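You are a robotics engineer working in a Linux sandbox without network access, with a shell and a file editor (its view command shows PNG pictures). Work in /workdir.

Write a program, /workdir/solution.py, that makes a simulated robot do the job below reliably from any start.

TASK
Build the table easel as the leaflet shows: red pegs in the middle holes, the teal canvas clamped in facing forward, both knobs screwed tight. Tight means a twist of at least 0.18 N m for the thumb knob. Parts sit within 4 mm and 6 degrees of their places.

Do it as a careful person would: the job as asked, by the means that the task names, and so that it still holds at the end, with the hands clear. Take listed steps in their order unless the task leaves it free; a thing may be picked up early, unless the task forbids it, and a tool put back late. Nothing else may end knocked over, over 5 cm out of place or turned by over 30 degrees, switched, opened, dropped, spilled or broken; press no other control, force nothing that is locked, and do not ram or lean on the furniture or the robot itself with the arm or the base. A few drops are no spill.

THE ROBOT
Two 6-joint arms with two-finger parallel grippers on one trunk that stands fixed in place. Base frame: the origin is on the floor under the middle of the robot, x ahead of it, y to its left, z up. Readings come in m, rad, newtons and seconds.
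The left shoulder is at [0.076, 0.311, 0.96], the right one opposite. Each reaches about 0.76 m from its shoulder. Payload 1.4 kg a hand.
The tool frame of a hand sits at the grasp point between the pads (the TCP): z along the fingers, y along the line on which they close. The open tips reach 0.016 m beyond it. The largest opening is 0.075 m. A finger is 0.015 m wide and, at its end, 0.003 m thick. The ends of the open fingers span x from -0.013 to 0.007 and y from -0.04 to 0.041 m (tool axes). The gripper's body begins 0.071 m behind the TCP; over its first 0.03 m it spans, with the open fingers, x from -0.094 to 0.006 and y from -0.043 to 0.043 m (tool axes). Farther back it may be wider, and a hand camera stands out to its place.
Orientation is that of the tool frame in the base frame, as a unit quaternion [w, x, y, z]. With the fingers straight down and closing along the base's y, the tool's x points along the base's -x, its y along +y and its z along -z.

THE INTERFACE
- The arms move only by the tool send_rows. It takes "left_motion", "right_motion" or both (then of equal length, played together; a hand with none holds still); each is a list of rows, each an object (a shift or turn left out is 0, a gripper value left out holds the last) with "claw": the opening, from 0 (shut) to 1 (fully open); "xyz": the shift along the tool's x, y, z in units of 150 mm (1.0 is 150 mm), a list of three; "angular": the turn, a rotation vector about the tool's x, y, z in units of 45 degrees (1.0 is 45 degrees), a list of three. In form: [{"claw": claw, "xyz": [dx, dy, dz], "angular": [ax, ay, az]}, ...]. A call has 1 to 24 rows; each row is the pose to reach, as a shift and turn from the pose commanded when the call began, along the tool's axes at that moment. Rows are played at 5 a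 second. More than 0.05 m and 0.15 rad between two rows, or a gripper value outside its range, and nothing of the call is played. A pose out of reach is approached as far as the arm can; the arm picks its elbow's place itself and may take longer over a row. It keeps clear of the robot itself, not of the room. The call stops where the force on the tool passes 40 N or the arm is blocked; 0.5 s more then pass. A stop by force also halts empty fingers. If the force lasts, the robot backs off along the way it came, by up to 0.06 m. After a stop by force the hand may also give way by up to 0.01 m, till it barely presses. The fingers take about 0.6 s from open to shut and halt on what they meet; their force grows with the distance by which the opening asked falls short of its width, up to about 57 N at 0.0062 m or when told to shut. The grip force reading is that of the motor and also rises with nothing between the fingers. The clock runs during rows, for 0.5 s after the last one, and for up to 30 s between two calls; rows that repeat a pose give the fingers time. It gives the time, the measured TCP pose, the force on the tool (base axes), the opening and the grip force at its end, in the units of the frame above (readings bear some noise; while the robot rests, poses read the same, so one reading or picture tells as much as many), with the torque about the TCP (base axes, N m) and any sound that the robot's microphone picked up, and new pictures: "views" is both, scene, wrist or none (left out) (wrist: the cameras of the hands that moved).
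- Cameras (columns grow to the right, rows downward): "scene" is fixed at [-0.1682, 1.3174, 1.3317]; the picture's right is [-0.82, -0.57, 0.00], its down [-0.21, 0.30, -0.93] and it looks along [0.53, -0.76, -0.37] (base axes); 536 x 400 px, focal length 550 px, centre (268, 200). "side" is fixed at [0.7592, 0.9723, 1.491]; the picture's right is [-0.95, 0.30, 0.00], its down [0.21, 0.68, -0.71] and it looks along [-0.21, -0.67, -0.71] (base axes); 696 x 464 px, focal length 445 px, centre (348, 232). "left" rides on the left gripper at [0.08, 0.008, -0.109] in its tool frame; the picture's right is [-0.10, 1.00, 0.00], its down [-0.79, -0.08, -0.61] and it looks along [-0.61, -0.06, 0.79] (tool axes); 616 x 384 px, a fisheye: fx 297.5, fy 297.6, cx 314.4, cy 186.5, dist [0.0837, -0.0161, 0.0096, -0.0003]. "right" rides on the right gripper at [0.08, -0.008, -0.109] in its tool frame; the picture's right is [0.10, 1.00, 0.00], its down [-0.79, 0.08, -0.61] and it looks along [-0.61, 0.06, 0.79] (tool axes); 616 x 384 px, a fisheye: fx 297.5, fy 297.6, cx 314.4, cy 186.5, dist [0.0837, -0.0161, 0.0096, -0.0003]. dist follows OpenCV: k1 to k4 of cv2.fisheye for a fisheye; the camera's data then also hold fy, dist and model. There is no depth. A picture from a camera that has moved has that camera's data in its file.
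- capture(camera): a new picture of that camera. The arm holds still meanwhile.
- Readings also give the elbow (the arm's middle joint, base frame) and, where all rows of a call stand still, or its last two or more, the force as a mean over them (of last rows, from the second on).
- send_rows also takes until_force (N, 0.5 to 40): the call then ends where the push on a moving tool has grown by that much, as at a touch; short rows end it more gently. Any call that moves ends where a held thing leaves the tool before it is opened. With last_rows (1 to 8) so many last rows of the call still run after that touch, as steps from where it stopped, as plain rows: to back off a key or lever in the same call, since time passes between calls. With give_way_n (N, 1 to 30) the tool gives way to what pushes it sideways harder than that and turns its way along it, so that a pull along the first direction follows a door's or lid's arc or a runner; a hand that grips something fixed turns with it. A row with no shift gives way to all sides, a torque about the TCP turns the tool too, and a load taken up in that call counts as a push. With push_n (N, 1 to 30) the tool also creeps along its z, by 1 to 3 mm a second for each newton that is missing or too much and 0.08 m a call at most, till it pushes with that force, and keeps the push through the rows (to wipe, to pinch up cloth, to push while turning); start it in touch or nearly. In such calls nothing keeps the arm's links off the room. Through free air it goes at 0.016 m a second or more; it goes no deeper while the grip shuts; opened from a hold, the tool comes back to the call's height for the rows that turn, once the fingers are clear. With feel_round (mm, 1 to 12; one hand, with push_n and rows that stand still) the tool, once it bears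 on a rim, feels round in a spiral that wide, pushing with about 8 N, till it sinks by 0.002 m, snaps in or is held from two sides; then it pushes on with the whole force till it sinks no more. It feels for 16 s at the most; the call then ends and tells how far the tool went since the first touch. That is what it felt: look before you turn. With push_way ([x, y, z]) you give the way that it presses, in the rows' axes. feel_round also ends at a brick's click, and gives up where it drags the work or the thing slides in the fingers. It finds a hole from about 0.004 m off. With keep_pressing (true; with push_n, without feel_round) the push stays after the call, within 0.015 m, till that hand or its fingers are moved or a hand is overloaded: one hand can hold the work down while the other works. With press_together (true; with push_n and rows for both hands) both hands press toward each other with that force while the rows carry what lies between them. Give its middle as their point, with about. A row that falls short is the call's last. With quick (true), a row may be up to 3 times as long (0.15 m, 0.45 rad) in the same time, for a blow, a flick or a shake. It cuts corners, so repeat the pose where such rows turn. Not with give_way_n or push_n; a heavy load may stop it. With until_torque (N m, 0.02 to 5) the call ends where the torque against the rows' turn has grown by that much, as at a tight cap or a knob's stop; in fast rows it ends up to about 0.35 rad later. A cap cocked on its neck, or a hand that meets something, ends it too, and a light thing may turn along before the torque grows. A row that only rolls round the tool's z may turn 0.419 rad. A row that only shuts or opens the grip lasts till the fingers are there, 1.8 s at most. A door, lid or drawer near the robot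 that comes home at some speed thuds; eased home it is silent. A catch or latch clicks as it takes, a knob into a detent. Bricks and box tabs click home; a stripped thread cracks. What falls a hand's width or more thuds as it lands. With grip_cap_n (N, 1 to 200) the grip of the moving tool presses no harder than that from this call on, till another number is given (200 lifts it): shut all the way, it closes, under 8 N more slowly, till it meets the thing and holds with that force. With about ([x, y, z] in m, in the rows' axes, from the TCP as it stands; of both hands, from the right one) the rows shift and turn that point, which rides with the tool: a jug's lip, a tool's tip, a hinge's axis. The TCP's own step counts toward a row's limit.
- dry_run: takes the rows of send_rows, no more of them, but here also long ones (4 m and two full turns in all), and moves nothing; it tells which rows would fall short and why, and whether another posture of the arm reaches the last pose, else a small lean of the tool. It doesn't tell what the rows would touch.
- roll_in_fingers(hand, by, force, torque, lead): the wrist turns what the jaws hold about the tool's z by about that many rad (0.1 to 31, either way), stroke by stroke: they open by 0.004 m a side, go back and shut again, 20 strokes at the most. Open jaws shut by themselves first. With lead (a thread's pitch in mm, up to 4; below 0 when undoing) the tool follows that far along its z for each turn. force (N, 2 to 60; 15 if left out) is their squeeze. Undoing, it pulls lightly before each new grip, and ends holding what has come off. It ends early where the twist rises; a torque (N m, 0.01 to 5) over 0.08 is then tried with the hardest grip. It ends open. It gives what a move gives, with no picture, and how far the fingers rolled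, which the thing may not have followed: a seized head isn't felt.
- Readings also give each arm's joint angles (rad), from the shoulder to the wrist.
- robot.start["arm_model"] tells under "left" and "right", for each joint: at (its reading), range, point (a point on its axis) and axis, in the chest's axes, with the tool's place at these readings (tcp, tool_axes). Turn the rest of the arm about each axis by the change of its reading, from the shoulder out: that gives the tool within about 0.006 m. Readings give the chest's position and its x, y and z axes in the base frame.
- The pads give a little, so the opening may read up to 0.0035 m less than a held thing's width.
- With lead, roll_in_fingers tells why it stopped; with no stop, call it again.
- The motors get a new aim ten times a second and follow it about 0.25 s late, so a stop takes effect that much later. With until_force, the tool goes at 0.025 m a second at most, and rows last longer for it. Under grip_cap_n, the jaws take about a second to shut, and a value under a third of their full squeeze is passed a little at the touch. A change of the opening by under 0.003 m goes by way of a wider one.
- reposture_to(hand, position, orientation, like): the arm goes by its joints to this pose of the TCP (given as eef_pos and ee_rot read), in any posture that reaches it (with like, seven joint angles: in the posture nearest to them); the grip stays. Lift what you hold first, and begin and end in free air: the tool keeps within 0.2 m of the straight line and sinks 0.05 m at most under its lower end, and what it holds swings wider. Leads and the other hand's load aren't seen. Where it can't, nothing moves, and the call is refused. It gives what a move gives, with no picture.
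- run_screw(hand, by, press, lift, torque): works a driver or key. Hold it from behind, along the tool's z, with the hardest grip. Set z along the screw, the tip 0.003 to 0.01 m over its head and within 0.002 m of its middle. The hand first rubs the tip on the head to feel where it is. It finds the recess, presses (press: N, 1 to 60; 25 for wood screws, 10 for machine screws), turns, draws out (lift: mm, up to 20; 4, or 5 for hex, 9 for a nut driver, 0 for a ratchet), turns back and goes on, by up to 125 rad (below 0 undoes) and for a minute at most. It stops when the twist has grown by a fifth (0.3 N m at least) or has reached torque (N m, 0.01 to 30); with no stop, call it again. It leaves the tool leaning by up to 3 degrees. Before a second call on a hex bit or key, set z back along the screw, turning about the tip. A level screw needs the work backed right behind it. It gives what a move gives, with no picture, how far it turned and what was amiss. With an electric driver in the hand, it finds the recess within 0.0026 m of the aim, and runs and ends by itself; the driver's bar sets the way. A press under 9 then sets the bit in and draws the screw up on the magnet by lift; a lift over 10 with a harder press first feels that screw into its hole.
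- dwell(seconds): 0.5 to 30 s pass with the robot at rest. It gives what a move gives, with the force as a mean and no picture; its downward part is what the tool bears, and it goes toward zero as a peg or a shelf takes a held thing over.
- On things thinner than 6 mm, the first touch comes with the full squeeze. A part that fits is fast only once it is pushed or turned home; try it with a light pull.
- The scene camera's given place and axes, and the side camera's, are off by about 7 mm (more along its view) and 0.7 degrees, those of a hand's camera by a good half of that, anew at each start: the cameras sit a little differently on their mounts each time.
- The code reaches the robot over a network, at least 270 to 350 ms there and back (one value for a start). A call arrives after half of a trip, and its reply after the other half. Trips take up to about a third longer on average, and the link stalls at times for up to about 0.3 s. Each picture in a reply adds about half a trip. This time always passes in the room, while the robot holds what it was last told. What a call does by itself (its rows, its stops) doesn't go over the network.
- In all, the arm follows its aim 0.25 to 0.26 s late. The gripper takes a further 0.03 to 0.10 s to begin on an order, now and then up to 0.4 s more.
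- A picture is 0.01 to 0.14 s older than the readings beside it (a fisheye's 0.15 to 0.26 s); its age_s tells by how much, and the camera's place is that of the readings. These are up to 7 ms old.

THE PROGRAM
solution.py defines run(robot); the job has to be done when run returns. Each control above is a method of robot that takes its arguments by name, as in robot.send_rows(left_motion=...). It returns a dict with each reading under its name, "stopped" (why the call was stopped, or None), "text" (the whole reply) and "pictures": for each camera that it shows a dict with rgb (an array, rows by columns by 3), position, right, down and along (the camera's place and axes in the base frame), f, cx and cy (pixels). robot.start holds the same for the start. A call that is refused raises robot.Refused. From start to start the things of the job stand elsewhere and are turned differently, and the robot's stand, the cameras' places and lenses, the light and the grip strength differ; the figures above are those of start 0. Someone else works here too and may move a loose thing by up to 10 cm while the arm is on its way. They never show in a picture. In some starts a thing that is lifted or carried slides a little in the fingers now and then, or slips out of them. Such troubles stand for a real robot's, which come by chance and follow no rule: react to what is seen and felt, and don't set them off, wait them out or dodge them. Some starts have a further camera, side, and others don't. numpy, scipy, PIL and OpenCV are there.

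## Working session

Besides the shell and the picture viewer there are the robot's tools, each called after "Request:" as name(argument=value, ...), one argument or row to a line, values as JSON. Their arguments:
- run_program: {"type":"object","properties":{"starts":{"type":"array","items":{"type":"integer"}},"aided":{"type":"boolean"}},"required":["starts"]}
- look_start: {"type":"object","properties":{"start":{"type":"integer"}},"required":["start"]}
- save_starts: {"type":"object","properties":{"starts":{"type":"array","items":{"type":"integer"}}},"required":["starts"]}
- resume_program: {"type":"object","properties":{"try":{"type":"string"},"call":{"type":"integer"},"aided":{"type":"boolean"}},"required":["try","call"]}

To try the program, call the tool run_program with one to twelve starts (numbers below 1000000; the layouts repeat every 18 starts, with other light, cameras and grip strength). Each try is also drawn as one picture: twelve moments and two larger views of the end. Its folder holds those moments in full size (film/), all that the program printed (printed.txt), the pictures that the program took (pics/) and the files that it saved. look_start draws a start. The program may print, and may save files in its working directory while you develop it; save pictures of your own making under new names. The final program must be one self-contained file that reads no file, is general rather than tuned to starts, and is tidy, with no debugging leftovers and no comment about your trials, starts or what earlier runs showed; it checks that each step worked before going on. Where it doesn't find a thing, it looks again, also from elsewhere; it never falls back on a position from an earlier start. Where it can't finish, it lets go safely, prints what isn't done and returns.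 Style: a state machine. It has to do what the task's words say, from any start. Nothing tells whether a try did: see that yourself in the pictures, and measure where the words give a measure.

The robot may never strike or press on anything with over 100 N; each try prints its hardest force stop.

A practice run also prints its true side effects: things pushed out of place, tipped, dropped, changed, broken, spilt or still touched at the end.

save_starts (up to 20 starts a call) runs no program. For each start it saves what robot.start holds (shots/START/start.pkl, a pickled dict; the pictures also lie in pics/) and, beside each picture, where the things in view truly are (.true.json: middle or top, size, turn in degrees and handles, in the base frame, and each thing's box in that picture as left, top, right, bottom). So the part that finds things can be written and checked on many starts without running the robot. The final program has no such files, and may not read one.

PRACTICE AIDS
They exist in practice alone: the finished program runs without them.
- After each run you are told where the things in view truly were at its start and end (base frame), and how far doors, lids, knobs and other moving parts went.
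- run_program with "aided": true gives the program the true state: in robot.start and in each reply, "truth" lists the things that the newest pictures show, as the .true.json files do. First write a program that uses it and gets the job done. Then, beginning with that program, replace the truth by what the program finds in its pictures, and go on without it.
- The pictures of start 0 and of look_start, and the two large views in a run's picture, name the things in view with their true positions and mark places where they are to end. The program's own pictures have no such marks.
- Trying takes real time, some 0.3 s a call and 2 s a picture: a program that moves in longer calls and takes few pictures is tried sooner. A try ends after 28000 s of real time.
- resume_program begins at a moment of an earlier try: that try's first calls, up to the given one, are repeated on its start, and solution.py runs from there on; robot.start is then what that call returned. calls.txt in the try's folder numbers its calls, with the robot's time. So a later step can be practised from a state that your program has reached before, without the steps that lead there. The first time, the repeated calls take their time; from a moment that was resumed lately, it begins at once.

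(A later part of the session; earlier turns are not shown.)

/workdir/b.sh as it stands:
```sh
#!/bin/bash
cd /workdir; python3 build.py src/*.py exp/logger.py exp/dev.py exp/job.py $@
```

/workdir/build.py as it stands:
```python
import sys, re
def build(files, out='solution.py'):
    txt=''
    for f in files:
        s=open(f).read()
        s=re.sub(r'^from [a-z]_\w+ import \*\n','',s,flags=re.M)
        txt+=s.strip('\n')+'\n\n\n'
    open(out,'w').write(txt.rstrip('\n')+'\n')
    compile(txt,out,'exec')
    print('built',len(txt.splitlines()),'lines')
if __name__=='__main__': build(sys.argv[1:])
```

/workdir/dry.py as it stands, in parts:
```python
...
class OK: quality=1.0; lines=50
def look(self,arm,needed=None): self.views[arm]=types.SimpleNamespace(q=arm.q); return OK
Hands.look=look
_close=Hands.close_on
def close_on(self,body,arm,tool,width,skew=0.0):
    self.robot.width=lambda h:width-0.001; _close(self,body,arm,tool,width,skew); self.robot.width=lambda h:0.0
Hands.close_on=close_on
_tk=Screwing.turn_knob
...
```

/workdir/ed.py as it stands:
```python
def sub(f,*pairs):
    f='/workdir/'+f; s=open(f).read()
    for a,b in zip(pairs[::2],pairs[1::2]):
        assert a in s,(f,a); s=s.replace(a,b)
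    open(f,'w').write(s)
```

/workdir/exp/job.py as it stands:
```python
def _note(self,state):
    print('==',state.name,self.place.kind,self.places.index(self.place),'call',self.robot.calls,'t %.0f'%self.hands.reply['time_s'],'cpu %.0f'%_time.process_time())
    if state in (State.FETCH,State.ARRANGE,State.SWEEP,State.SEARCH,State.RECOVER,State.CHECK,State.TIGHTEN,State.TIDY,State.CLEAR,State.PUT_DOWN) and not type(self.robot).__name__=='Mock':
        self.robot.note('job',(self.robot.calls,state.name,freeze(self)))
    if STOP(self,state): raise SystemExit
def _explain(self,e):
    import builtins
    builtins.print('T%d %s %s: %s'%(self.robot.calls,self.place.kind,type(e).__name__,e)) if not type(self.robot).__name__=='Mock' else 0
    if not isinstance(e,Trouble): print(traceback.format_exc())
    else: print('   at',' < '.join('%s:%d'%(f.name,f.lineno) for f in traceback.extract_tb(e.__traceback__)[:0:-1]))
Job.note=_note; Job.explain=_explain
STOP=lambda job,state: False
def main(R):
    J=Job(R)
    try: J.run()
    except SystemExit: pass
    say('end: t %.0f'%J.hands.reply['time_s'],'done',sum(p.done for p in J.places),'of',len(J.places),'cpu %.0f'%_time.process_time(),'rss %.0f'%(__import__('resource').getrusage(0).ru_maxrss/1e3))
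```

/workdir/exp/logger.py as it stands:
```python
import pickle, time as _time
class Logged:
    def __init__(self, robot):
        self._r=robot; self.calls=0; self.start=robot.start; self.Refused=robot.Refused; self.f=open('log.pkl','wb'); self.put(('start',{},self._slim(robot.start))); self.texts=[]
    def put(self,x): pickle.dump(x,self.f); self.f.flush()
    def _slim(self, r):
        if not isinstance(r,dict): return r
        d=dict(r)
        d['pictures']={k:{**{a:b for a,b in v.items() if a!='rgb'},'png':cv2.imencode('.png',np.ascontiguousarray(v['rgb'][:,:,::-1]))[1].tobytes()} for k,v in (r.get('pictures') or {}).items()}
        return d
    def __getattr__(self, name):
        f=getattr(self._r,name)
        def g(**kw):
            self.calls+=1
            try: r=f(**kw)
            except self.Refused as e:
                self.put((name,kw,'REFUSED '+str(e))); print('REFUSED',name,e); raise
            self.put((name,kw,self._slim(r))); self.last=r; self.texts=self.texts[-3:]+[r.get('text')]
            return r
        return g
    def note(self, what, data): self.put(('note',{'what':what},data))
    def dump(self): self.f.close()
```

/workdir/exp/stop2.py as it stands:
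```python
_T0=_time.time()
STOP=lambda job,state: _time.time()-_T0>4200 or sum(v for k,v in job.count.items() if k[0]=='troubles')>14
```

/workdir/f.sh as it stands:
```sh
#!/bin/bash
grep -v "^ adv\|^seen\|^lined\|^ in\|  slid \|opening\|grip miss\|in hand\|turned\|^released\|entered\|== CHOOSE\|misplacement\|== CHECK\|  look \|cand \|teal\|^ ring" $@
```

```bash
cd /workdir; export OMP_NUM_THREADS=1 OPENBLAS_NUM_THREADS=1; cat > t1.py <<'E'
from ed import sub
sub('dry.py',"""def look(self,arm,needed=None): self.views[arm]=types.SimpleNamespace(q=arm.q); return OK
""","""def look(self,arm,needed=None):
    self.views[arm]=types.SimpleNamespace(q=arm.q)
    if needed: needed.missed=0
    return OK
give=lambda arm,Q,*a: 0*np.array(Q)
""")
E
python3 t1.py; (timeout 400 python3 tmp/t1.py 8_F3 > tmp/o8.txt 2>&1 &  timeout 250 python3 tmp/t1.py 16_F9 > tmp/o16.txt 2>&1; timeout 150 python3 tmp/t1.py 17_F11 > tmp/o17.txt 2>&1; wait); for s in 8 16 17; do echo "--- $s"; ./f.sh tmp/o$s.txt | cut -c1-150 | grep -v "SWEEP\|far \[\]\|route\|easel at" | tail -30; done
```

```text
--- 8
== TIGHTEN knob 9 call 237 t 687 cpu 127
  stroke left [ 294.0  414.0   52.0]
== FETCH cup 10 call 256 t 740 cpu 128
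  fetch cup 0.71 False
  take cup 1.05 left 7 skew 0 
== FIT cup 10 call 261 t 755 cpu 132
== FETCH cup 11 call 272 t 787 cpu 136
  fetch cup -1.00 False
== ARRANGE cup 11 call 272 t 787 cpu 137
   way 16 [ 439.2  149.0] 70 2 []
  slide left 9 13 of 16
  slide right 9 4 of 4
== FETCH cup 11 call 308 t 873 cpu 174
  fetch cup 0.67 True
Trouble while trying to pick up the next part: no hand can bring the cup to its place
   at unblock:312 < fetch:291
== RECOVER cup 11 call 308 t 873 cpu 177
== FETCH cup 11 call 310 t 877 cpu 178
  fetch cup 0.67 False
== ARRANGE cup 11 call 310 t 877 cpu 179
   way 16 [ 378.5  148.4] 179 2 []
  slide right 49 14 of 16
  slide left 20 3 of 3
== FETCH cup 11 call 345 t 960 cpu 204
  fetch cup 0.66 True
  take cup 0.97 right 9 skew 0 
== FIT cup 11 call 354 t 986 cpu 233
== INSPECT cup 11 call 365 t 1016 cpu 242
== LEAVE cup 11 call 370 t 1035 cpu 248
The easel is built.
--- 16
== SURVEY knob 9 call 0 t 833 cpu 3
== FETCH knob 9 call 0 t 833 cpu 3
  fetch knob 0.98 False
== ARRANGE knob 9 call 0 t 833 cpu 4
   way 18 [ 376.0   41.3] 85 2 []
  slide left 69 18 of 18
== FETCH knob 9 call 26 t 52 cpu 26
  fetch knob 0.99 True
  take knob 1.27 left 11 skew 0 
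Trouble while trying to pick up the next part: no clear way for the left arm
   at travel:278 < go:113 < grip:170 < pick:202 < pick:265 < take:244 < fetch:289
== RECOVER knob 9 call 26 t 52 cpu 54
== FETCH knob 9 call 28 t 56 cpu 55
  fetch knob 0.99 False
  take knob 0.92 left 11 skew 0 
== FIT knob 9 call 34 t 73 cpu 63
== TIGHTEN knob 9 call 46 t 109 cpu 66
  stroke left [  48.0  198.0   15.0]
== FETCH cup 10 call 64 t 162 cpu 69
  fetch cup 0.73 False
  take cup 1.07 right 7 skew 0 
== FIT cup 10 call 71 t 185 cpu 72
== FETCH cup 11 call 80 t 208 cpu 76
  fetch cup 0.71 False
  take cup 1.04 left 7 skew 0 
== FIT cup 11 call 87 t 232 cpu 84
== INSPECT cup 11 call 98 t 267 cpu 90
== LEAVE cup 11 call 103 t 288 cpu 91
The easel is built.
--- 17
== SURVEY cup 11 call 0 t 961 cpu 2
== FETCH cup 11 call 0 t 961 cpu 2
  fetch cup 0.67 False
== ARRANGE cup 11 call 0 t 961 cpu 3
   way 6 [ 383.2   62.4] -26 2 []
  slide right 50 6 of 6
== FETCH cup 11 call 14 t 31 cpu 24
  fetch cup 0.68 True
Trouble while trying to pick up the next part: no hand can bring the cup to its place
   at unblock:312 < fetch:291
== RECOVER cup 11 call 14 t 31 cpu 28
== FETCH cup 11 call 14 t 31 cpu 28
  fetch cup 0.68 False
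== ARRANGE cup 11 call 14 t 31 cpu 29
   way 11 [ 369.8  -26.6] 73 2 []
  slide left 69 11 of 11
== FETCH cup 11 call 34 t 78 cpu 38
  fetch cup 0.72 True
  take cup 1.01 left 9 skew 0 
== FIT cup 11 call 40 t 95 cpu 58
== INSPECT cup 11 call 51 t 126 cpu 61
== LEAVE cup 11 call 55 t 145 cpu 63
The easel is built.
```

```bash
cd /workdir; for b in 018 019 020 021; do for d in runs/${b}_*; do s=$(stat -c %W $d/log.pkl); e=$(stat -c %Y $d/log.pkl); echo "$d $(date -d @$s +%H:%M) $((e-s)) s $(wc -l < $d/calls.txt) calls $(grep -o 'cpu [0-9]*' $d/log.txt | tail -1)"; done; done; free -m; df -h /workdir | tail -1; du -sh runs
```

```text
runs/018_start19 23:48 158 s 36 calls 
runs/018_start20 23:48 515 s 112 calls 
runs/018_start21 23:48 1004 s 225 calls 
runs/018_start22 23:48 509 s 110 calls 
runs/018_start23 23:46 1106 s 237 calls 
runs/018_start25 23:46 1107 s 235 calls 
runs/018_start26 23:46 2204 s 465 calls 
runs/018_start28 23:47 1388 s 327 calls 
runs/018_start30 23:47 208 s 49 calls 
runs/018_start31 23:47 1105 s 242 calls 
runs/018_start32 23:47 212 s 43 calls 
runs/018_start33 23:46 99 s 26 calls 
runs/019_start0 01:01 701 s 94 calls 
runs/019_start11 01:01 701 s 93 calls 
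runs/019_start16 01:02 644 s 97 calls 
runs/019_start17 01:02 672 s 94 calls 
runs/019_start25 01:02 640 s 96 calls 
runs/019_start32 01:02 603 s 83 calls 
runs/019_start6 01:01 715 s 93 calls 
runs/019_start9 01:01 626 s 87 calls 
runs/020_start100 02:18 384 s 59 calls cpu 46
runs/020_start101 02:15 835 s 139 calls cpu 84
runs/020_start103 02:16 984 s 164 calls cpu 102
runs/020_start104 02:15 900 s 144 calls cpu 87
runs/020_start106 02:15 642 s 107 calls cpu 63
runs/020_start107 02:16 483 s 67 calls cpu 47
runs/020_start90 02:18 772 s 143 calls cpu 76
runs/020_start91 02:15 440 s 62 calls cpu 51
runs/020_start92 02:16 1106 s 199 calls cpu 101
runs/020_start96 02:16 431 s 56 calls cpu 45
runs/020_start97 02:17 755 s 122 calls cpu 84
runs/020_start99 02:18 998 s 193 calls cpu 96
runs/021_start108 03:00 975 s 221 calls cpu 124
runs/021_start109 03:01 725 s 156 calls cpu 107
runs/021_start110 03:00 4290 s 1078 calls cpu 373
runs/021_start113 03:00 4343 s 1078 calls cpu 373
runs/021_start115 03:01 4250 s 1028 calls cpu 443
runs/021_start117 03:00 3380 s 796 calls cpu 386
               total        used        free      shared  buff/cache   available
Mem:            3987         363        3472          13         384        3624
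Swap:              0           0           0
/dev/vda        252G  5.1G   77G   7% /
3.5G	runs
```

```bash
cd /workdir; sed -i 's/>4200/>7200/' exp/stop2.py; ./b.sh exp/stop2.py; cp -r src old/src11
```

```text
built 3666 lines
```

Request:
run_program(
  starts=[118,119,120,121,122,123,124,125,126,127,128,129],
  aided=true,
)

```text
start 118: the program ran to its end; ended at 194 s after 58 calls; force stops 0; side effects: none; picture: runs/022_start118/film.png
truly, at the start (base frame, m): easel foot middle [0.529, 0.32, 0.769], turned -100.0 degrees; easel upright middle [0.477, 0.499, 0.747], turned -87.0 degrees; stop peg middle [0.491, -0.034, 0.747], turned -61.0 degrees; palette cup middle [0.685, 0.135, 0.754], turned 105.0 degrees; easel upright middle [0.468, 0.579, 0.747], turned -86.0 degrees; stop peg middle [0.369, -0.067, 0.747], turned -52.0 degrees; palette cup middle [0.529, 0.096, 0.754], turned -116.0 degrees; easel ledge middle [0.457, 0.699, 0.75], turned -158.0 degrees; teal canvas middle [0.615, 0.082, 0.797], turned -90.0 degrees; canvas clamp middle [0.387, 0.09, 0.748], turned -179.0 degrees; head rail middle [0.759, -0.102, 0.746], turned -154.0 degrees; thumb knob middle [0.694, 0.031, 0.75], turned -59.0 degrees; thumb knob middle [0.438, -0.044, 0.75], turned -27.0 degrees
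truly, at the end (base frame, m): easel foot middle [0.529, 0.32, 0.769], turned -100.0 degrees; easel upright middle [0.477, 0.499, 0.747], turned -87.0 degrees; stop peg middle [0.491, -0.034, 0.747], turned -61.0 degrees; palette cup middle [0.685, 0.135, 0.754], turned 105.0 degrees; easel upright middle [0.468, 0.579, 0.747], turned -86.0 degrees; stop peg middle [0.369, -0.067, 0.747], turned -52.0 degrees; palette cup middle [0.529, 0.096, 0.754], turned -116.0 degrees; easel ledge middle [0.457, 0.699, 0.75], turned -158.0 degrees; teal canvas middle [0.615, 0.082, 0.797], turned -90.0 degrees; canvas clamp middle [0.387, 0.09, 0.748], turned -179.0 degrees; head rail middle [0.759, -0.102, 0.746], turned -154.0 degrees; thumb knob middle [0.694, 0.031, 0.75], turned -59.0 degrees; thumb knob middle [0.438, -0.044, 0.75], turned -27.0 degrees
T56 upright Trouble: not found: cup
T56 upright ValueError: attempt to get argmax of an empty sequence
T56 upright ValueError: attempt to get argmax of an empty sequence
T56 upright ValueError: attempt to get argmax of an empty sequence
T56 upright ValueError: attempt to get argmax of an empty sequence
T56 upright ValueError: attempt to get argmax of an empty sequence
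T56 upright ValueError: attempt to get argmax of an empty sequence
T56 upright ValueError: attempt to get argmax of an empty sequence
T56 upright ValueError: attempt to get argmax of an empty sequence
T56 upright ValueError: attempt to get argmax of an empty sequence
end: t 194 done 0 of 12 cpu 77 rss 408

start 119: the program ran to its end; ended at 2670 s after 1001 calls; force stops 0; side effects: none; picture: runs/022_start119/film.png
truly, at the start (base frame, m): easel foot middle [0.522, 0.256, 0.769], turned -174.0 degrees; easel upright middle [0.479, 0.406, 0.747], turned -91.0 degrees; stop peg middle [0.539, -0.129, 0.764], turned 15.0 degrees; palette cup middle [0.389, -0.198, 0.754], turned -30.0 degrees; easel upright middle [0.477, 0.463, 0.747], turned -93.0 degrees; stop peg middle [0.68, -0.282, 0.747], turned 25.0 degrees; palette cup middle [0.7, -0.174, 0.754], turned 164.0 degrees; easel ledge middle [0.489, 0.573, 0.75], turned 158.0 degrees; teal canvas middle [0.622, 0.014, 0.797], turned -90.0 degrees; canvas clamp middle [0.506, 0.028, 0.748], turned 112.0 degrees; head rail middle [0.718, -0.05, 0.746], turned -80.0 degrees; thumb knob middle [0.387, 0.048, 0.75], turned 88.0 degrees; thumb knob middle [0.393, -0.071, 0.75], turned 109.0 degrees; peg block middle [0.561, -0.149, 0.753], turned -85.0 degrees; canvas block middle [0.622, 0.014, 0.753], turned -90.0 degrees
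truly, at the end (base frame, m): easel foot middle [0.471, 0.168, 0.769], turned 128.0 degrees; easel upright middle [0.496, 0.124, 0.888], turned 128.0 degrees; stop peg middle [0.512, 0.137, 0.827], turned 123.0 degrees; palette cup middle [0.419, 0.261, 0.85], turned -49.0 degrees; easel upright middle [0.435, 0.203, 0.888], turned 128.0 degrees; stop peg middle [0.451, 0.215, 0.827], turned -25.0 degrees; palette cup middle [0.55, 0.094, 0.85], turned -159.0 degrees; easel ledge middle [0.484, 0.178, 0.845], turned 128.0 degrees; teal canvas middle [0.478, 0.169, 0.899], turned 128.0 degrees; canvas clamp middle [0.461, 0.16, 0.951], turned 128.0 degrees; head rail middle [0.444, 0.148, 1.003], turned -52.0 degrees; thumb knob middle [0.412, 0.185, 1.019], turned 139.0 degrees; thumb knob middle [0.473, 0.106, 1.019], turned 150.0 degrees
T461 rail Trouble: the rail is not where it was
T478 rail Trouble: the rail is not where it was
T557 canvas Trouble: the fingers stop 13 mm from their place on the foot
end: t 2670 done 12 of 12 cpu 474 rss 317

start 120: the program ran to its end; ended at 1628 s after 701 calls; force stops 0; side effects: none; picture: runs/022_start120/film.png
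truly, at the start (base frame, m): easel foot middle [0.534, 0.143, 0.769], turned -98.0 degrees; easel upright middle [0.494, 0.308, 0.747], turned -88.0 degrees; stop peg middle [0.563, -0.04, 0.747], turned 54.0 degrees; palette cup middle [0.458, -0.353, 0.754], turned -38.0 degrees; easel upright middle [0.486, 0.378, 0.747], turned -92.0 degrees; stop peg middle [0.643, -0.294, 0.747], turned -109.0 degrees; palette cup middle [0.517, -0.157, 0.754], turned 43.0 degrees; easel ledge middle [0.502, 0.472, 0.75], turned -16.0 degrees; teal canvas middle [0.737, -0.062, 0.797], turned -102.0 degrees; canvas clamp middle [0.358, 0.094, 0.748], turned -101.0 degrees; head rail middle [0.403, -0.085, 0.746], turned -26.0 degrees; thumb knob middle [0.511, -0.016, 0.75], turned -10.0 degrees; thumb knob middle [0.674, -0.195, 0.75], turned 108.0 degrees; peg block middle [0.562, -0.275, 0.753], turned -90.0 degrees
truly, at the end (base frame, m): easel foot middle [0.508, 0.249, 0.769], turned -160.0 degrees; easel upright middle [0.558, 0.26, 0.888], turned -159.0 degrees; stop peg middle [0.551, 0.279, 0.827], turned -4.0 degrees; palette cup middle [0.458, -0.353, 0.754], turned -38.0 degrees; easel upright middle [0.465, 0.225, 0.888], turned -159.0 degrees; stop peg middle [0.457, 0.246, 0.827], turned -165.0 degrees; palette cup middle [0.517, -0.157, 0.754], turned 43.0 degrees; easel ledge middle [0.503, 0.265, 0.844], turned -160.0 degrees; teal canvas middle [0.504, 0.26, 0.899], turned -160.0 degrees; canvas clamp middle [0.514, 0.239, 0.952], turned -159.0 degrees; head rail middle [0.403, -0.085, 0.746], turned -26.0 degrees; thumb knob middle [0.511, -0.016, 0.75], turned -10.0 degrees; thumb knob middle [0.674, -0.195, 0.75], turned 108.0 degrees; peg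 block middle [0.562, -0.275, 0.753], turned -90.0 degrees
T133 peg Trouble: the peg cannot go into its place as it is held
T133 peg Trouble: the peg cannot go into its place as it is held
T151 peg Trouble: the peg cannot go into its place as it is held
T151 peg Trouble: the peg cannot go into its place as it is held
T387 canvas Trouble: the fingers stop 7 mm from their place on the canvas
T611 clamp Trouble: the fingers stop 89 mm from their place on the clamp
T617 canvas Unsuited: no hand can get at the canvas to push it home
T622 canvas Unsuited: no hand can get at the canvas to push it home
T629 canvas Unsuited: no hand can get at the canvas to push it home
T637 canvas Unsuited: no hand can get at the canvas to push it home
T658 rail Trouble: the fingers stop 349 mm from their place on the rail
T670 rail Trouble: the fingers stop 327 mm from their place on the rail
T678 rail Trouble: the fingers stop 566 mm from their place on the rail
T690 rail Trouble: the fingers stop 594 mm from their place on the rail
T701 rail Trouble: the fingers stop 588 mm from their place on the rail
end: t 1628 done 7 of 12 cpu 315 rss 339

start 121: the program ran to its end; ended at 1830 s after 606 calls; force stops 0; side effects: none; picture: runs/022_start121/film.png
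truly, at the start (base frame, m): easel foot middle [0.505, 0.132, 0.769], turned -75.0 degrees; easel upright middle [0.481, 0.308, 0.747], turned -93.0 degrees; stop peg middle [0.53, -0.17, 0.747], turned 43.0 degrees; palette cup middle [0.487, -0.319, 0.754], turned 166.0 degrees; easel upright middle [0.509, 0.367, 0.747], turned -89.0 degrees; stop peg middle [0.735, -0.366, 0.747], turned 160.0 degrees; palette cup middle [0.418, -0.241, 0.754], turned 67.0 degrees; easel ledge middle [0.501, 0.47, 0.75], turned -161.0 degrees; teal canvas middle [0.615, -0.118, 0.797], turned -90.0 degrees; canvas clamp middle [0.704, -0.035, 0.748], turned 106.0 degrees; head rail middle [0.49, -0.067, 0.746], turned -29.0 degrees; thumb knob middle [0.691, -0.179, 0.75], turned -40.0 degrees; thumb knob middle [0.346, -0.146, 0.75], turned 30.0 degrees; peg block middle [0.562, -0.275, 0.753], turned -90.0 degrees; canvas block middle [0.615, -0.118, 0.753], turned -90.0 degrees
truly, at the end (base frame, m): easel foot middle [0.461, 0.288, 0.769], turned -28.0 degrees; easel upright middle [0.42, 0.318, 0.888], turned -28.0 degrees; stop peg middle [0.5, 0.254, 0.827], turned -20.0 degrees; palette cup middle [0.487, -0.319, 0.754], turned 166.0 degrees; easel upright middle [0.508, 0.271, 0.888], turned -28.0 degrees; stop peg middle [0.411, 0.301, 0.827], turned -31.0 degrees; palette cup middle [0.418, -0.241, 0.754], turned 67.0 degrees; easel ledge middle [0.453, 0.273, 0.845], turned -28.0 degrees; teal canvas middle [0.615, -0.118, 0.797], turned -90.0 degrees; canvas clamp middle [0.726, 0.01, 0.748], turned 142.0 degrees; head rail middle [0.49, -0.067, 0.746], turned -29.0 degrees; thumb knob middle [0.691, -0.179, 0.75], turned -40.0 degrees; thumb knob middle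 [0.346, -0.146, 0.75], turned 30.0 degrees
T259 peg Trouble: the peg cannot go into its place as it is held
T259 peg Trouble: the peg cannot go into its place as it is held
T360 ledge Trouble: no hand can bring the ledge to its place
end: t 1830 done 5 of 12 cpu 625 rss 299

start 122: the program ran to its end; ended at 2734 s after 972 calls; force stops 4, the hardest at 40 N; side effects: none; picture: runs/022_start122/film.png
truly, at the start (base frame, m): easel foot middle [0.538, 0.236, 0.769], turned -178.0 degrees; easel upright middle [0.531, 0.405, 0.747], turned -84.0 degrees; stop peg middle [0.474, -0.128, 0.764], turned -94.0 degrees; palette cup middle [0.396, -0.179, 0.754], turned 16.0 degrees; easel upright middle [0.544, 0.456, 0.747], turned -90.0 degrees; stop peg middle [0.641, -0.199, 0.747], turned 112.0 degrees; palette cup middle [0.615, -0.077, 0.754], turned -168.0 degrees; easel ledge middle [0.538, 0.558, 0.75], turned 165.0 degrees; teal canvas middle [0.756, 0.113, 0.797], turned -103.0 degrees; canvas clamp middle [0.45, 0.059, 0.749], turned 29.0 degrees; head rail middle [0.492, -0.043, 0.746], turned 0.0 degrees; thumb knob middle [0.416, -0.12, 0.75], turned -162.0 degrees; thumb knob middle [0.602, -0.011, 0.75], turned -7.0 degrees; peg block middle [0.472, -0.152, 0.753], turned -94.0 degrees
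truly, at the end (base frame, m): easel foot middle [0.559, 0.127, 0.843], turned -162.0 degrees; easel upright middle [0.547, -0.002, 0.832], turned -163.0 degrees; stop peg middle [0.626, 0.085, 0.853], turned 124.0 degrees; palette cup middle [0.396, -0.179, 0.754], turned 16.0 degrees; easel upright middle [0.646, 0.028, 0.834], turned -161.0 degrees; stop peg middle [0.524, 0.074, 0.857], turned -88.0 degrees; palette cup middle [0.582, -0.072, 0.754], turned -158.0 degrees; easel ledge middle [0.647, -0.025, 0.806], turned 155.0 degrees; teal canvas middle [0.722, 0.127, 0.797], turned -125.0 degrees; canvas clamp middle [0.451, 0.057, 0.749], turned 25.0 degrees; head rail middle [0.492, -0.043, 0.746], turned 0.0 degrees; thumb knob middle [0.416, -0.12, 0.75], turned -162.0 degrees; thumb knob middle [0.602, -0.011, 0.75], turned -7.0 degrees
T175 upright Stopped: stopped in row 2 (left hand): the force on the tool passed its limit at 40 N (the readings are from after the stop)
T176 upright Trouble: the upright cannot go into its place as it is held
T182 upright Stopped: stopped in row 8 (left hand): the force on the tool passed its limit at 40 N (the readings are from after the stop)
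T436 peg Trouble: the peg does not go into its place
T437 peg Trouble: the peg cannot go into its place as it is held
T567 ledge Trouble: the ledge is not where it was
T595 ledge Trouble: the ledge should hold the jaws 58 mm apart, but they shut to 47 mm
T634 ledge Trouble: the ledge is nowhere to be seen
T782 ledge Trouble: the ledge is not where it was
T863 ledge Trouble: the ledge is nowhere to be seen
end: t 2734 done 4 of 12 cpu 675 rss 359

start 123: the program ran to its end; ended at 3284 s after 1369 calls; force stops 0; side effects: easel clamp is still touched; picture: runs/022_start123/film.png
truly, at the start (base frame, m): easel foot middle [0.511, 0.217, 0.769], turned -5.0 degrees; easel upright middle [0.522, 0.377, 0.747], turned -86.0 degrees; stop peg middle [0.595, -0.18, 0.764], turned -157.0 degrees; palette cup middle [0.434, -0.211, 0.754], turned 21.0 degrees; easel upright middle [0.554, 0.456, 0.747], turned -93.0 degrees; stop peg middle [0.633, -0.081, 0.747], turned 174.0 degrees; palette cup middle [0.477, -0.13, 0.754], turned 64.0 degrees; easel ledge middle [0.571, 0.562, 0.75], turned 17.0 degrees; teal canvas middle [0.712, 0.084, 0.797], turned -113.0 degrees; canvas clamp middle [0.541, 0.022, 0.748], turned 20.0 degrees; head rail middle [0.508, -0.062, 0.746], turned 3.0 degrees; thumb knob middle [0.403, -0.05, 0.75], turned -176.0 degrees; thumb knob middle [0.676, -0.061, 0.75], turned 25.0 degrees
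truly, at the end (base frame, m): easel foot middle [0.542, 0.198, 0.769], turned 114.0 degrees; easel upright middle [0.55, 0.147, 0.914], turned 114.0 degrees; stop peg middle [0.637, 0.292, 0.747], turned 114.0 degrees; palette cup middle [0.607, 0.112, 0.813], turned 67.0 degrees; easel upright middle [0.509, 0.237, 0.915], turned 114.0 degrees; stop peg middle [0.662, 0.189, 0.747], turned 118.0 degrees; palette cup middle [0.52, 0.304, 0.813], turned -21.0 degrees; easel ledge middle [0.564, 0.208, 0.808], turned 114.0 degrees; teal canvas middle [0.554, 0.205, 0.862], turned 114.0 degrees; canvas clamp middle [0.517, 0.186, 1.015], turned 114.0 degrees; head rail middle [0.505, 0.18, 1.029], turned -66.0 degrees; thumb knob middle [0.523, 0.134, 1.045], turned 147.0 degrees; thumb knob middle [0.482, 0.225, 1.045], turned -27.0 degrees; canvas block middle [0.712, 0.084, 0.753], turned -113.0 degrees; peg block middle [0.605, -0.213, 0.753], turned -103.0 degrees
T26 upright Trouble: no hand can bring the upright to its place
T214 peg Trouble: the fingers stop 23 mm from their place on the peg
T218 peg Trouble: the peg has been moved
T1200 canvas Trouble: the fingers stop 27 mm from their place on the foot
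T1369 clamp Trouble: the clamp meets nothing at its place
end: t 3283 done 11 of 12 cpu 474 rss 317

start 124: the program ran to its end; ended at 2945 s after 1170 calls; force stops 1, the hardest at 40 N; side effects: easel foot is still touched; easel ledge is still touched; picture: runs/022_start124/film.png
truly, at the start (base frame, m): easel foot middle [0.499, 0.296, 0.769], turned 94.0 degrees; easel upright middle [0.448, 0.467, 0.747], turned -90.0 degrees; stop peg middle [0.465, -0.037, 0.747], turned -71.0 degrees; palette cup middle [0.385, -0.15, 0.754], turned -1.0 degrees; easel upright middle [0.444, 0.506, 0.747], turned -90.0 degrees; stop peg middle [0.574, -0.079, 0.747], turned 77.0 degrees; palette cup middle [0.62, -0.207, 0.754], turned -109.0 degrees; easel ledge middle [0.41, 0.567, 0.75], turned -2.0 degrees; teal canvas middle [0.571, 0.044, 0.797], turned -89.0 degrees; canvas clamp middle [0.36, 0.089, 0.748], turned -40.0 degrees; head rail middle [0.355, -0.02, 0.746], turned 0.0 degrees; thumb knob middle [0.739, 0.071, 0.75], turned 157.0 degrees; thumb knob middle [0.498, 0.02, 0.75], turned 160.0 degrees; canvas block middle [0.571, 0.044, 0.753], turned -89.0 degrees; peg block middle [0.512, -0.125, 0.753], turned -90.0 degrees
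truly, at the end (base frame, m): easel foot middle [0.256, 0.192, 0.837], turned 18.0 degrees; easel upright middle [0.287, 0.219, 0.963], turned -162.0 degrees; stop peg middle [0.332, 0.128, 0.747], turned -58.0 degrees; palette cup middle [0.242, 0.185, 0.983], turned 125.0 degrees; easel upright middle [0.36, 0.243, 0.9], turned -162.0 degrees; stop peg middle [0.465, 0.131, 0.747], turned -21.0 degrees; palette cup middle [0.387, 0.224, 0.832], turned -69.0 degrees; easel ledge middle [0.311, 0.202, 0.905], turned 15.0 degrees; teal canvas middle [0.352, 0.23, 0.934], turned 15.0 degrees; canvas clamp middle [0.362, 0.257, 0.987], turned 15.0 degrees; head rail middle [0.38, 0.286, 1.018], turned 18.0 degrees; thumb knob middle [0.425, 0.304, 0.999], turned -85.0 degrees; thumb knob middle [0.352, 0.281, 1.062], turned -81.0 degrees; canvas block middle [0.57, 0.044, 0.753], turned -90.0 degrees; easel leaflet middle [0.724, 0.565, 0.873], turned -90.0 degrees
T179 peg Trouble: the peg cannot go into its place as it is held
T179 peg Trouble: the peg cannot go into its place as it is held
T197 peg Trouble: the peg cannot go into its place as it is held
T197 peg Trouble: the peg cannot go into its place as it is held
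T212 peg Trouble: the fingers stop 15 mm from their place on the foot
T255 peg Stopped: stopped in row 7 (right hand): the force on the tool passed its limit at 40 N (the readings are from after the stop)
T1011 cup Trouble: the cup does not go into its place
T1069 canvas Unsuited: no hand can get at the canvas to push it home
T1073 canvas Unsuited: no hand can get at the canvas to push it home
T1077 canvas Unsuited: no hand can get at the canvas to push it home
T1166 ledge Trouble: the ledge meets nothing at its place
T1167 ledge Trouble: the ledge cannot go into its place as it is held
T1168 ledge Trouble: there is no spot on the table for the ledge
T1169 ledge Trouble: there is no spot on the table for the ledge
T1170 ledge Trouble: there is no spot on the table for the ledge
end: t 2945 done 9 of 12 cpu 436 rss 326

start 125: the program ran to its end; ended at 3127 s after 1246 calls; force stops 0; side effects: easel foot is still touched; easel knob1 does not stay where it was left; easel upright1 does not stay where it was left; easel ledge does not stay where it was left; easel clamp does not stay where it was left; picture: runs/022_start125/film.png
truly, at the start (base frame, m): easel foot middle [0.502, 0.199, 0.769], turned -86.0 degrees; easel upright middle [0.44, 0.357, 0.747], turned -94.0 degrees; stop peg middle [0.404, -0.183, 0.747], turned -130.0 degrees; palette cup middle [0.412, -0.255, 0.754], turned -6.0 degrees; easel upright middle [0.446, 0.407, 0.747], turned -91.0 degrees; stop peg middle [0.544, -0.309, 0.747], turned 95.0 degrees; palette cup middle [0.686, 0.005, 0.754], turned 58.0 degrees; easel ledge middle [0.458, 0.483, 0.75], turned -8.0 degrees; teal canvas middle [0.567, -0.032, 0.797], turned -92.0 degrees; canvas clamp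 middle [0.343, -0.01, 0.748], turned -72.0 degrees; head rail middle [0.429, -0.125, 0.746], turned -171.0 degrees; thumb knob middle [0.322, -0.165, 0.75], turned 15.0 degrees; thumb knob middle [0.667, -0.203, 0.75], turned -163.0 degrees; peg block middle [0.512, -0.225, 0.753], turned -90.0 degrees; canvas block middle [0.567, -0.032, 0.753], turned -92.0 degrees
truly, at the end (base frame, m): easel foot middle [0.419, 0.24, 0.772], turned 172.0 degrees; easel upright middle [0.47, 0.225, 0.889], turned 172.0 degrees; stop peg middle [0.279, 0.314, 0.747], turned -77.0 degrees; palette cup middle [0.529, 0.248, 0.82], turned 32.0 degrees; easel upright middle [0.371, 0.239, 0.892], turned 172.0 degrees; stop peg middle [0.354, 0.261, 0.746], turned 84.0 degrees; palette cup middle [0.686, 0.005, 0.754], turned 58.0 degrees; easel ledge middle [0.424, 0.264, 0.81], turned 172.0 degrees; teal canvas middle [0.413, 0.255, 0.864], turned 172.0 degrees; canvas clamp middle [0.422, 0.235, 0.916], turned 172.0 degrees; head rail middle [0.418, 0.206, 1.005], turned -8.0 degrees; thumb knob middle [0.468, 0.196, 1.02], turned -52.0 degrees; thumb knob middle [0.369, 0.21, 1.022], turned 111.0 degrees; canvas block middle [0.575, -0.032, 0.753], turned -85.0 degrees; peg block middle [0.512, -0.225, 0.753], turned -90.0 degrees
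T145 peg Trouble: the peg has been moved
T240 ledge Trouble: no hand can bring the ledge to its place
T934 cup Trouble: the cup does not go into its place
T1036 cup Trouble: the cup does not go into its place
T1159 cup Trouble: the cup is nowhere to be seen
T1163 canvas Unsuited: no hand can get at the canvas to push it home
T1167 canvas Unsuited: no hand can get at the canvas to push it home
T1171 canvas Unsuited: no hand can get at the canvas to push it home
T1175 canvas Unsuited: no hand can get at the canvas to push it home
T1204 cup Trouble: no hand can bring the cup to its place
end: t 3127 done 11 of 12 cpu 540 rss 345

start 126: the program ran to its end; ended at 2439 s after 883 calls; force stops 0; side effects: none; picture: runs/022_start126/film.png
truly, at the start (base frame, m): easel foot middle [0.528, 0.221, 0.769], turned -94.0 degrees; easel upright middle [0.54, 0.376, 0.747], turned -94.0 degrees; stop peg middle [0.74, 0.046, 0.747], turned 112.0 degrees; palette cup middle [0.427, -0.079, 0.754], turned -113.0 degrees; easel upright middle [0.528, 0.442, 0.747], turned -86.0 degrees; stop peg middle [0.578, -0.293, 0.747], turned -1.0 degrees; palette cup middle [0.568, 0.0, 0.754], turned 176.0 degrees; easel ledge middle [0.55, 0.585, 0.75], turned 143.0 degrees; teal canvas middle [0.665, -0.018, 0.797], turned -90.0 degrees; canvas clamp middle [0.452, 0.021, 0.748], turned 167.0 degrees; head rail middle [0.47, -0.166, 0.746], turned 153.0 degrees; thumb knob middle [0.742, -0.078, 0.75], turned 180.0 degrees; thumb knob middle [0.509, -0.267, 0.75], turned -110.0 degrees
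truly, at the end (base frame, m): easel foot middle [0.533, 0.328, 0.769], turned -23.0 degrees; easel upright middle [0.582, 0.315, 0.888], turned -23.0 degrees; stop peg middle [0.574, 0.297, 0.827], turned 1.0 degrees; palette cup middle [0.427, -0.079, 0.754], turned -113.0 degrees; easel upright middle [0.49, 0.354, 0.888], turned -23.0 degrees; stop peg middle [0.482, 0.337, 0.827], turned -48.0 degrees; palette cup middle [0.568, 0.0, 0.754], turned 176.0 degrees; easel ledge middle [0.527, 0.313, 0.845], turned -23.0 degrees; teal canvas middle [0.531, 0.321, 0.899], turned -23.0 degrees; canvas clamp middle [0.537, 0.339, 0.951], turned -22.0 degrees; head rail middle [0.546, 0.359, 1.003], turned 157.0 degrees; thumb knob middle [0.501, 0.38, 1.019], turned -141.0 degrees; thumb knob middle [0.509, -0.267, 0.75], turned -110.0 degrees
T261 peg Trouble: the peg cannot go into its place as it is held
T261 peg Trouble: the peg cannot go into its place as it is held
T300 ledge Trouble: no hand can bring the ledge to its place
T570 knob Trouble: the knob has been moved
end: t 2439 done 9 of 12 cpu 618 rss 336

start 127: the program ran to its end; ended at 2538 s after 1069 calls; force stops 0; side effects: none; picture: runs/022_start127/film.png
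truly, at the start (base frame, m): easel foot middle [0.544, 0.16, 0.769], turned 94.0 degrees; easel upright middle [0.497, 0.352, 0.747], turned -88.0 degrees; stop peg middle [0.57, -0.119, 0.747], turned 8.0 degrees; palette cup middle [0.539, -0.05, 0.754], turned -16.0 degrees; easel upright middle [0.464, 0.412, 0.747], turned -82.0 degrees; stop peg middle [0.466, -0.279, 0.747], turned -116.0 degrees; palette cup middle [0.751, -0.244, 0.754], turned 152.0 degrees; easel ledge middle [0.497, 0.498, 0.75], turned 4.0 degrees; teal canvas middle [0.653, -0.084, 0.797], turned -85.0 degrees; canvas clamp middle [0.434, -0.092, 0.748], turned 49.0 degrees; head rail middle [0.329, -0.069, 0.746], turned -78.0 degrees; thumb knob middle [0.371, 0.091, 0.75], turned 146.0 degrees; thumb knob middle [0.5, -0.229, 0.75], turned 122.0 degrees; peg block middle [0.562, -0.225, 0.753], turned -90.0 degrees; canvas block middle [0.653, -0.084, 0.753], turned -85.0 degrees
truly, at the end (base frame, m): easel foot middle [0.508, 0.171, 0.769], turned 78.0 degrees; easel upright middle [0.51, 0.221, 0.888], turned -102.0 degrees; stop peg middle [0.532, 0.217, 0.827], turned 104.0 degrees; palette cup middle [0.501, 0.064, 0.85], turned 56.0 degrees; easel upright middle [0.49, 0.124, 0.888], turned -102.0 degrees; stop peg middle [0.51, 0.119, 0.827], turned 85.0 degrees; palette cup middle [0.545, 0.27, 0.85], turned 152.0 degrees; easel ledge middle [0.523, 0.167, 0.845], turned 78.0 degrees; teal canvas middle [0.514, 0.171, 0.899], turned 78.0 degrees; canvas clamp middle [0.495, 0.173, 0.95], turned 78.0 degrees; head rail middle [0.474, 0.179, 1.003], turned 78.0 degrees; thumb knob middle [0.462, 0.13, 1.018], turned -84.0 degrees; thumb knob middle [0.482, 0.227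, 1.018], turned -110.0 degrees
T418 clamp Trouble: the clamp does not sit in the fingers as it should
end: t 2538 done 12 of 12 cpu 308 rss 331

start 128: the program ran to its end; ended at 1626 s after 541 calls; force stops 0; side effects: none; picture: runs/022_start128/film.png
truly, at the start (base frame, m): easel foot middle [0.575, 0.154, 0.769], turned -88.0 degrees; easel upright middle [0.515, 0.347, 0.747], turned -82.0 degrees; stop peg middle [0.58, -0.092, 0.747], turned 128.0 degrees; palette cup middle [0.418, 0.068, 0.754], turned -4.0 degrees; easel upright middle [0.531, 0.407, 0.747], turned -91.0 degrees; palette cup middle [0.544, -0.299, 0.754], turned 88.0 degrees; easel ledge middle [0.51, 0.466, 0.75], turned -1.0 degrees; teal canvas middle [0.664, -0.068, 0.797], turned -89.0 degrees; canvas clamp middle [0.404, 0.191, 0.748], turned -110.0 degrees; head rail middle [0.467, -0.076, 0.746], turned -41.0 degrees; thumb knob middle [0.488, -0.248, 0.75], turned 5.0 degrees; thumb knob middle [0.73, -0.102, 0.75], turned 158.0 degrees
truly, at the end (base frame, m): easel foot middle [0.587, 0.155, 0.769], turned -89.0 degrees; easel upright middle [0.595, 0.105, 0.888], turned -89.0 degrees; stop peg middle [0.58, 0.105, 0.847], turned -101.0 degrees; palette cup middle [0.418, 0.068, 0.754], turned -4.0 degrees; easel upright middle [0.594, 0.205, 0.888], turned -89.0 degrees; stop peg middle [0.575, 0.204, 0.827], turned -80.0 degrees; palette cup middle [0.544, -0.299, 0.754], turned 88.0 degrees; easel ledge middle [0.51, 0.466, 0.75], turned -1.0 degrees; teal canvas middle [0.636, -0.073, 0.797], turned -72.0 degrees; canvas clamp middle [0.404, 0.191, 0.748], turned -110.0 degrees; head rail middle [0.467, -0.076, 0.746], turned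 -41.0 degrees; thumb knob middle [0.488, -0.249, 0.75], turned 5.0 degrees; thumb knob middle [0.711, -0.269, 0.75], turned 145.0 degrees
T28 upright Trouble: the upright has been moved
T456 ledge Trouble: the fingers stop 14 mm from their place on the foot
T465 ledge Trouble: the fingers stop 11 mm from their place on the foot
T474 ledge Trouble: the fingers stop 10 mm from their place on the foot
T483 ledge Trouble: the fingers stop 10 mm from their place on the foot
T493 ledge Trouble: the fingers stop 11 mm from their place on the foot
T502 ledge Trouble: the fingers stop 11 mm from their place on the foot
T511 ledge Trouble: the fingers stop 12 mm from their place on the foot
T520 ledge Trouble: the fingers stop 12 mm from their place on the foot
T529 ledge Trouble: the fingers stop 11 mm from their place on the foot
T538 ledge Trouble: the fingers stop 10 mm from their place on the foot
end: t 1626 done 4 of 12 cpu 470 rss 331

start 129: the program ran to its end; ended at 1632 s after 541 calls; force stops 0; side effects: none; picture: runs/022_start129/film.png
truly, at the start (base frame, m): easel foot middle [0.511, 0.277, 0.769], turned -89.0 degrees; easel upright middle [0.469, 0.432, 0.747], turned -96.0 degrees; stop peg middle [0.427, -0.061, 0.747], turned -73.0 degrees; palette cup middle [0.688, -0.125, 0.754], turned 80.0 degrees; easel upright middle [0.47, 0.549, 0.747], turned -89.0 degrees; stop peg middle [0.351, -0.124, 0.747], turned -177.0 degrees; palette cup middle [0.524, -0.011, 0.754], turned -16.0 degrees; easel ledge middle [0.488, 0.667, 0.75], turned 20.0 degrees; teal canvas middle [0.674, 0.067, 0.797], turned -99.0 degrees; canvas clamp middle [0.454, 0.078, 0.749], turned -7.0 degrees; head rail middle [0.332, 0.072, 0.746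], turned -84.0 degrees; thumb knob middle [0.45, 0.004, 0.75], turned 108.0 degrees; thumb knob middle [0.365, -0.071, 0.75], turned -139.0 degrees; canvas block middle [0.674, 0.067, 0.753], turned -99.0 degrees
truly, at the end (base frame, m): easel foot middle [0.487, 0.254, 0.769], turned -173.0 degrees; easel upright middle [0.537, 0.252, 0.888], turned -173.0 degrees; stop peg middle [0.437, 0.26, 0.827], turned -174.0 degrees; palette cup middle [0.688, -0.125, 0.754], turned 80.0 degrees; easel upright middle [0.439, 0.241, 0.888], turned -173.0 degrees; stop peg middle [0.536, 0.272, 0.827], turned -147.0 degrees; palette cup middle [0.524, -0.011, 0.754], turned -16.0 degrees; easel ledge middle [0.427, 0.366, 0.769], turned 174.0 degrees; teal canvas middle [0.674, 0.067, 0.797], turned -99.0 degrees; canvas clamp middle [0.454, 0.078, 0.749], turned -7.0 degrees; head rail middle [0.332, 0.072, 0.746], turned -84.0 degrees; thumb knob middle [0.45, 0.004, 0.75], turned 108.0 degrees; thumb knob middle [0.365, -0.071, 0.75], turned -139.0 degrees
T364 ledge Trouble: the ledge is nowhere to be seen
T377 ledge Trouble: the ledge should hold the jaws 58 mm apart, but they shut to 48 mm
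T417 ledge Trouble: the ledge is nowhere to be seen
T426 ledge Trouble: the ledge is not where it was
T454 ledge Trouble: the ledge should hold the jaws 58 mm apart, but they shut to 0 mm
T496 ledge Trouble: the ledge is nowhere to be seen
T506 ledge Trouble: the ledge is not where it was
T540 ledge Trouble: the ledge is nowhere to be seen
end: t 1632 done 4 of 12 cpu 456 rss 322
```

```bash
cd /workdir; ls; wc -l src/*.py; ls runs | tail -15; cat f.sh; cat b.sh
```

```text
b.sh
build.py
bundle.py
cad.py
cadp.py
dev.py
dry.py
ed.py
exp
f.sh
kin0.py
lg.py
mk2.py
mk_layouts.py
mock.py
moved.py
old
pics
q1.py
rel.py
runs
shots
solution.py
src
start0
sv.py
t.py
t1.py
t10.py
t11.py
t12.py
t13.py
t14.py
t15.py
t16.py
t17.py
t18.py
t19.py
t2.py
t3.py
t4.py
t5.py
t6.py
t7.py
t8.py
t9.py
tmp
truth.py
view.py
   164 src/a_geom.py
   152 src/b_shapes.py
   109 src/c_parts.py
   222 src/d_vision.py
   315 src/e_belief.py
   320 src/f_motion.py
    89 src/g_survey.py
   211 src/ga_finding.py
   364 src/h_plans.py
   170 src/i_stand.py
   260 src/j_hands.py
   307 src/k_fitting.py
   134 src/l_screwing.py
   231 src/m_pushing.py
   516 src/n_job.py
  3564 total
021_start113
021_start115
021_start117
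022_start118
022_start119
022_start120
022_start121
022_start122
022_start123
022_start124
022_start125
022_start126
022_start127
022_start128
022_start129
#!/bin/bash
grep -v "^ adv\|^seen\|^lined\|^ in\|  slid \|opening\|grip miss\|in hand\|turned\|^released\|entered\|== CHOOSE\|misplacement\|== CHECK\|  look \|cand \|teal\|^ ring" $@
#!/bin/bash
cd /workdir; python3 build.py src/*.py exp/logger.py exp/dev.py exp/job.py $@
```

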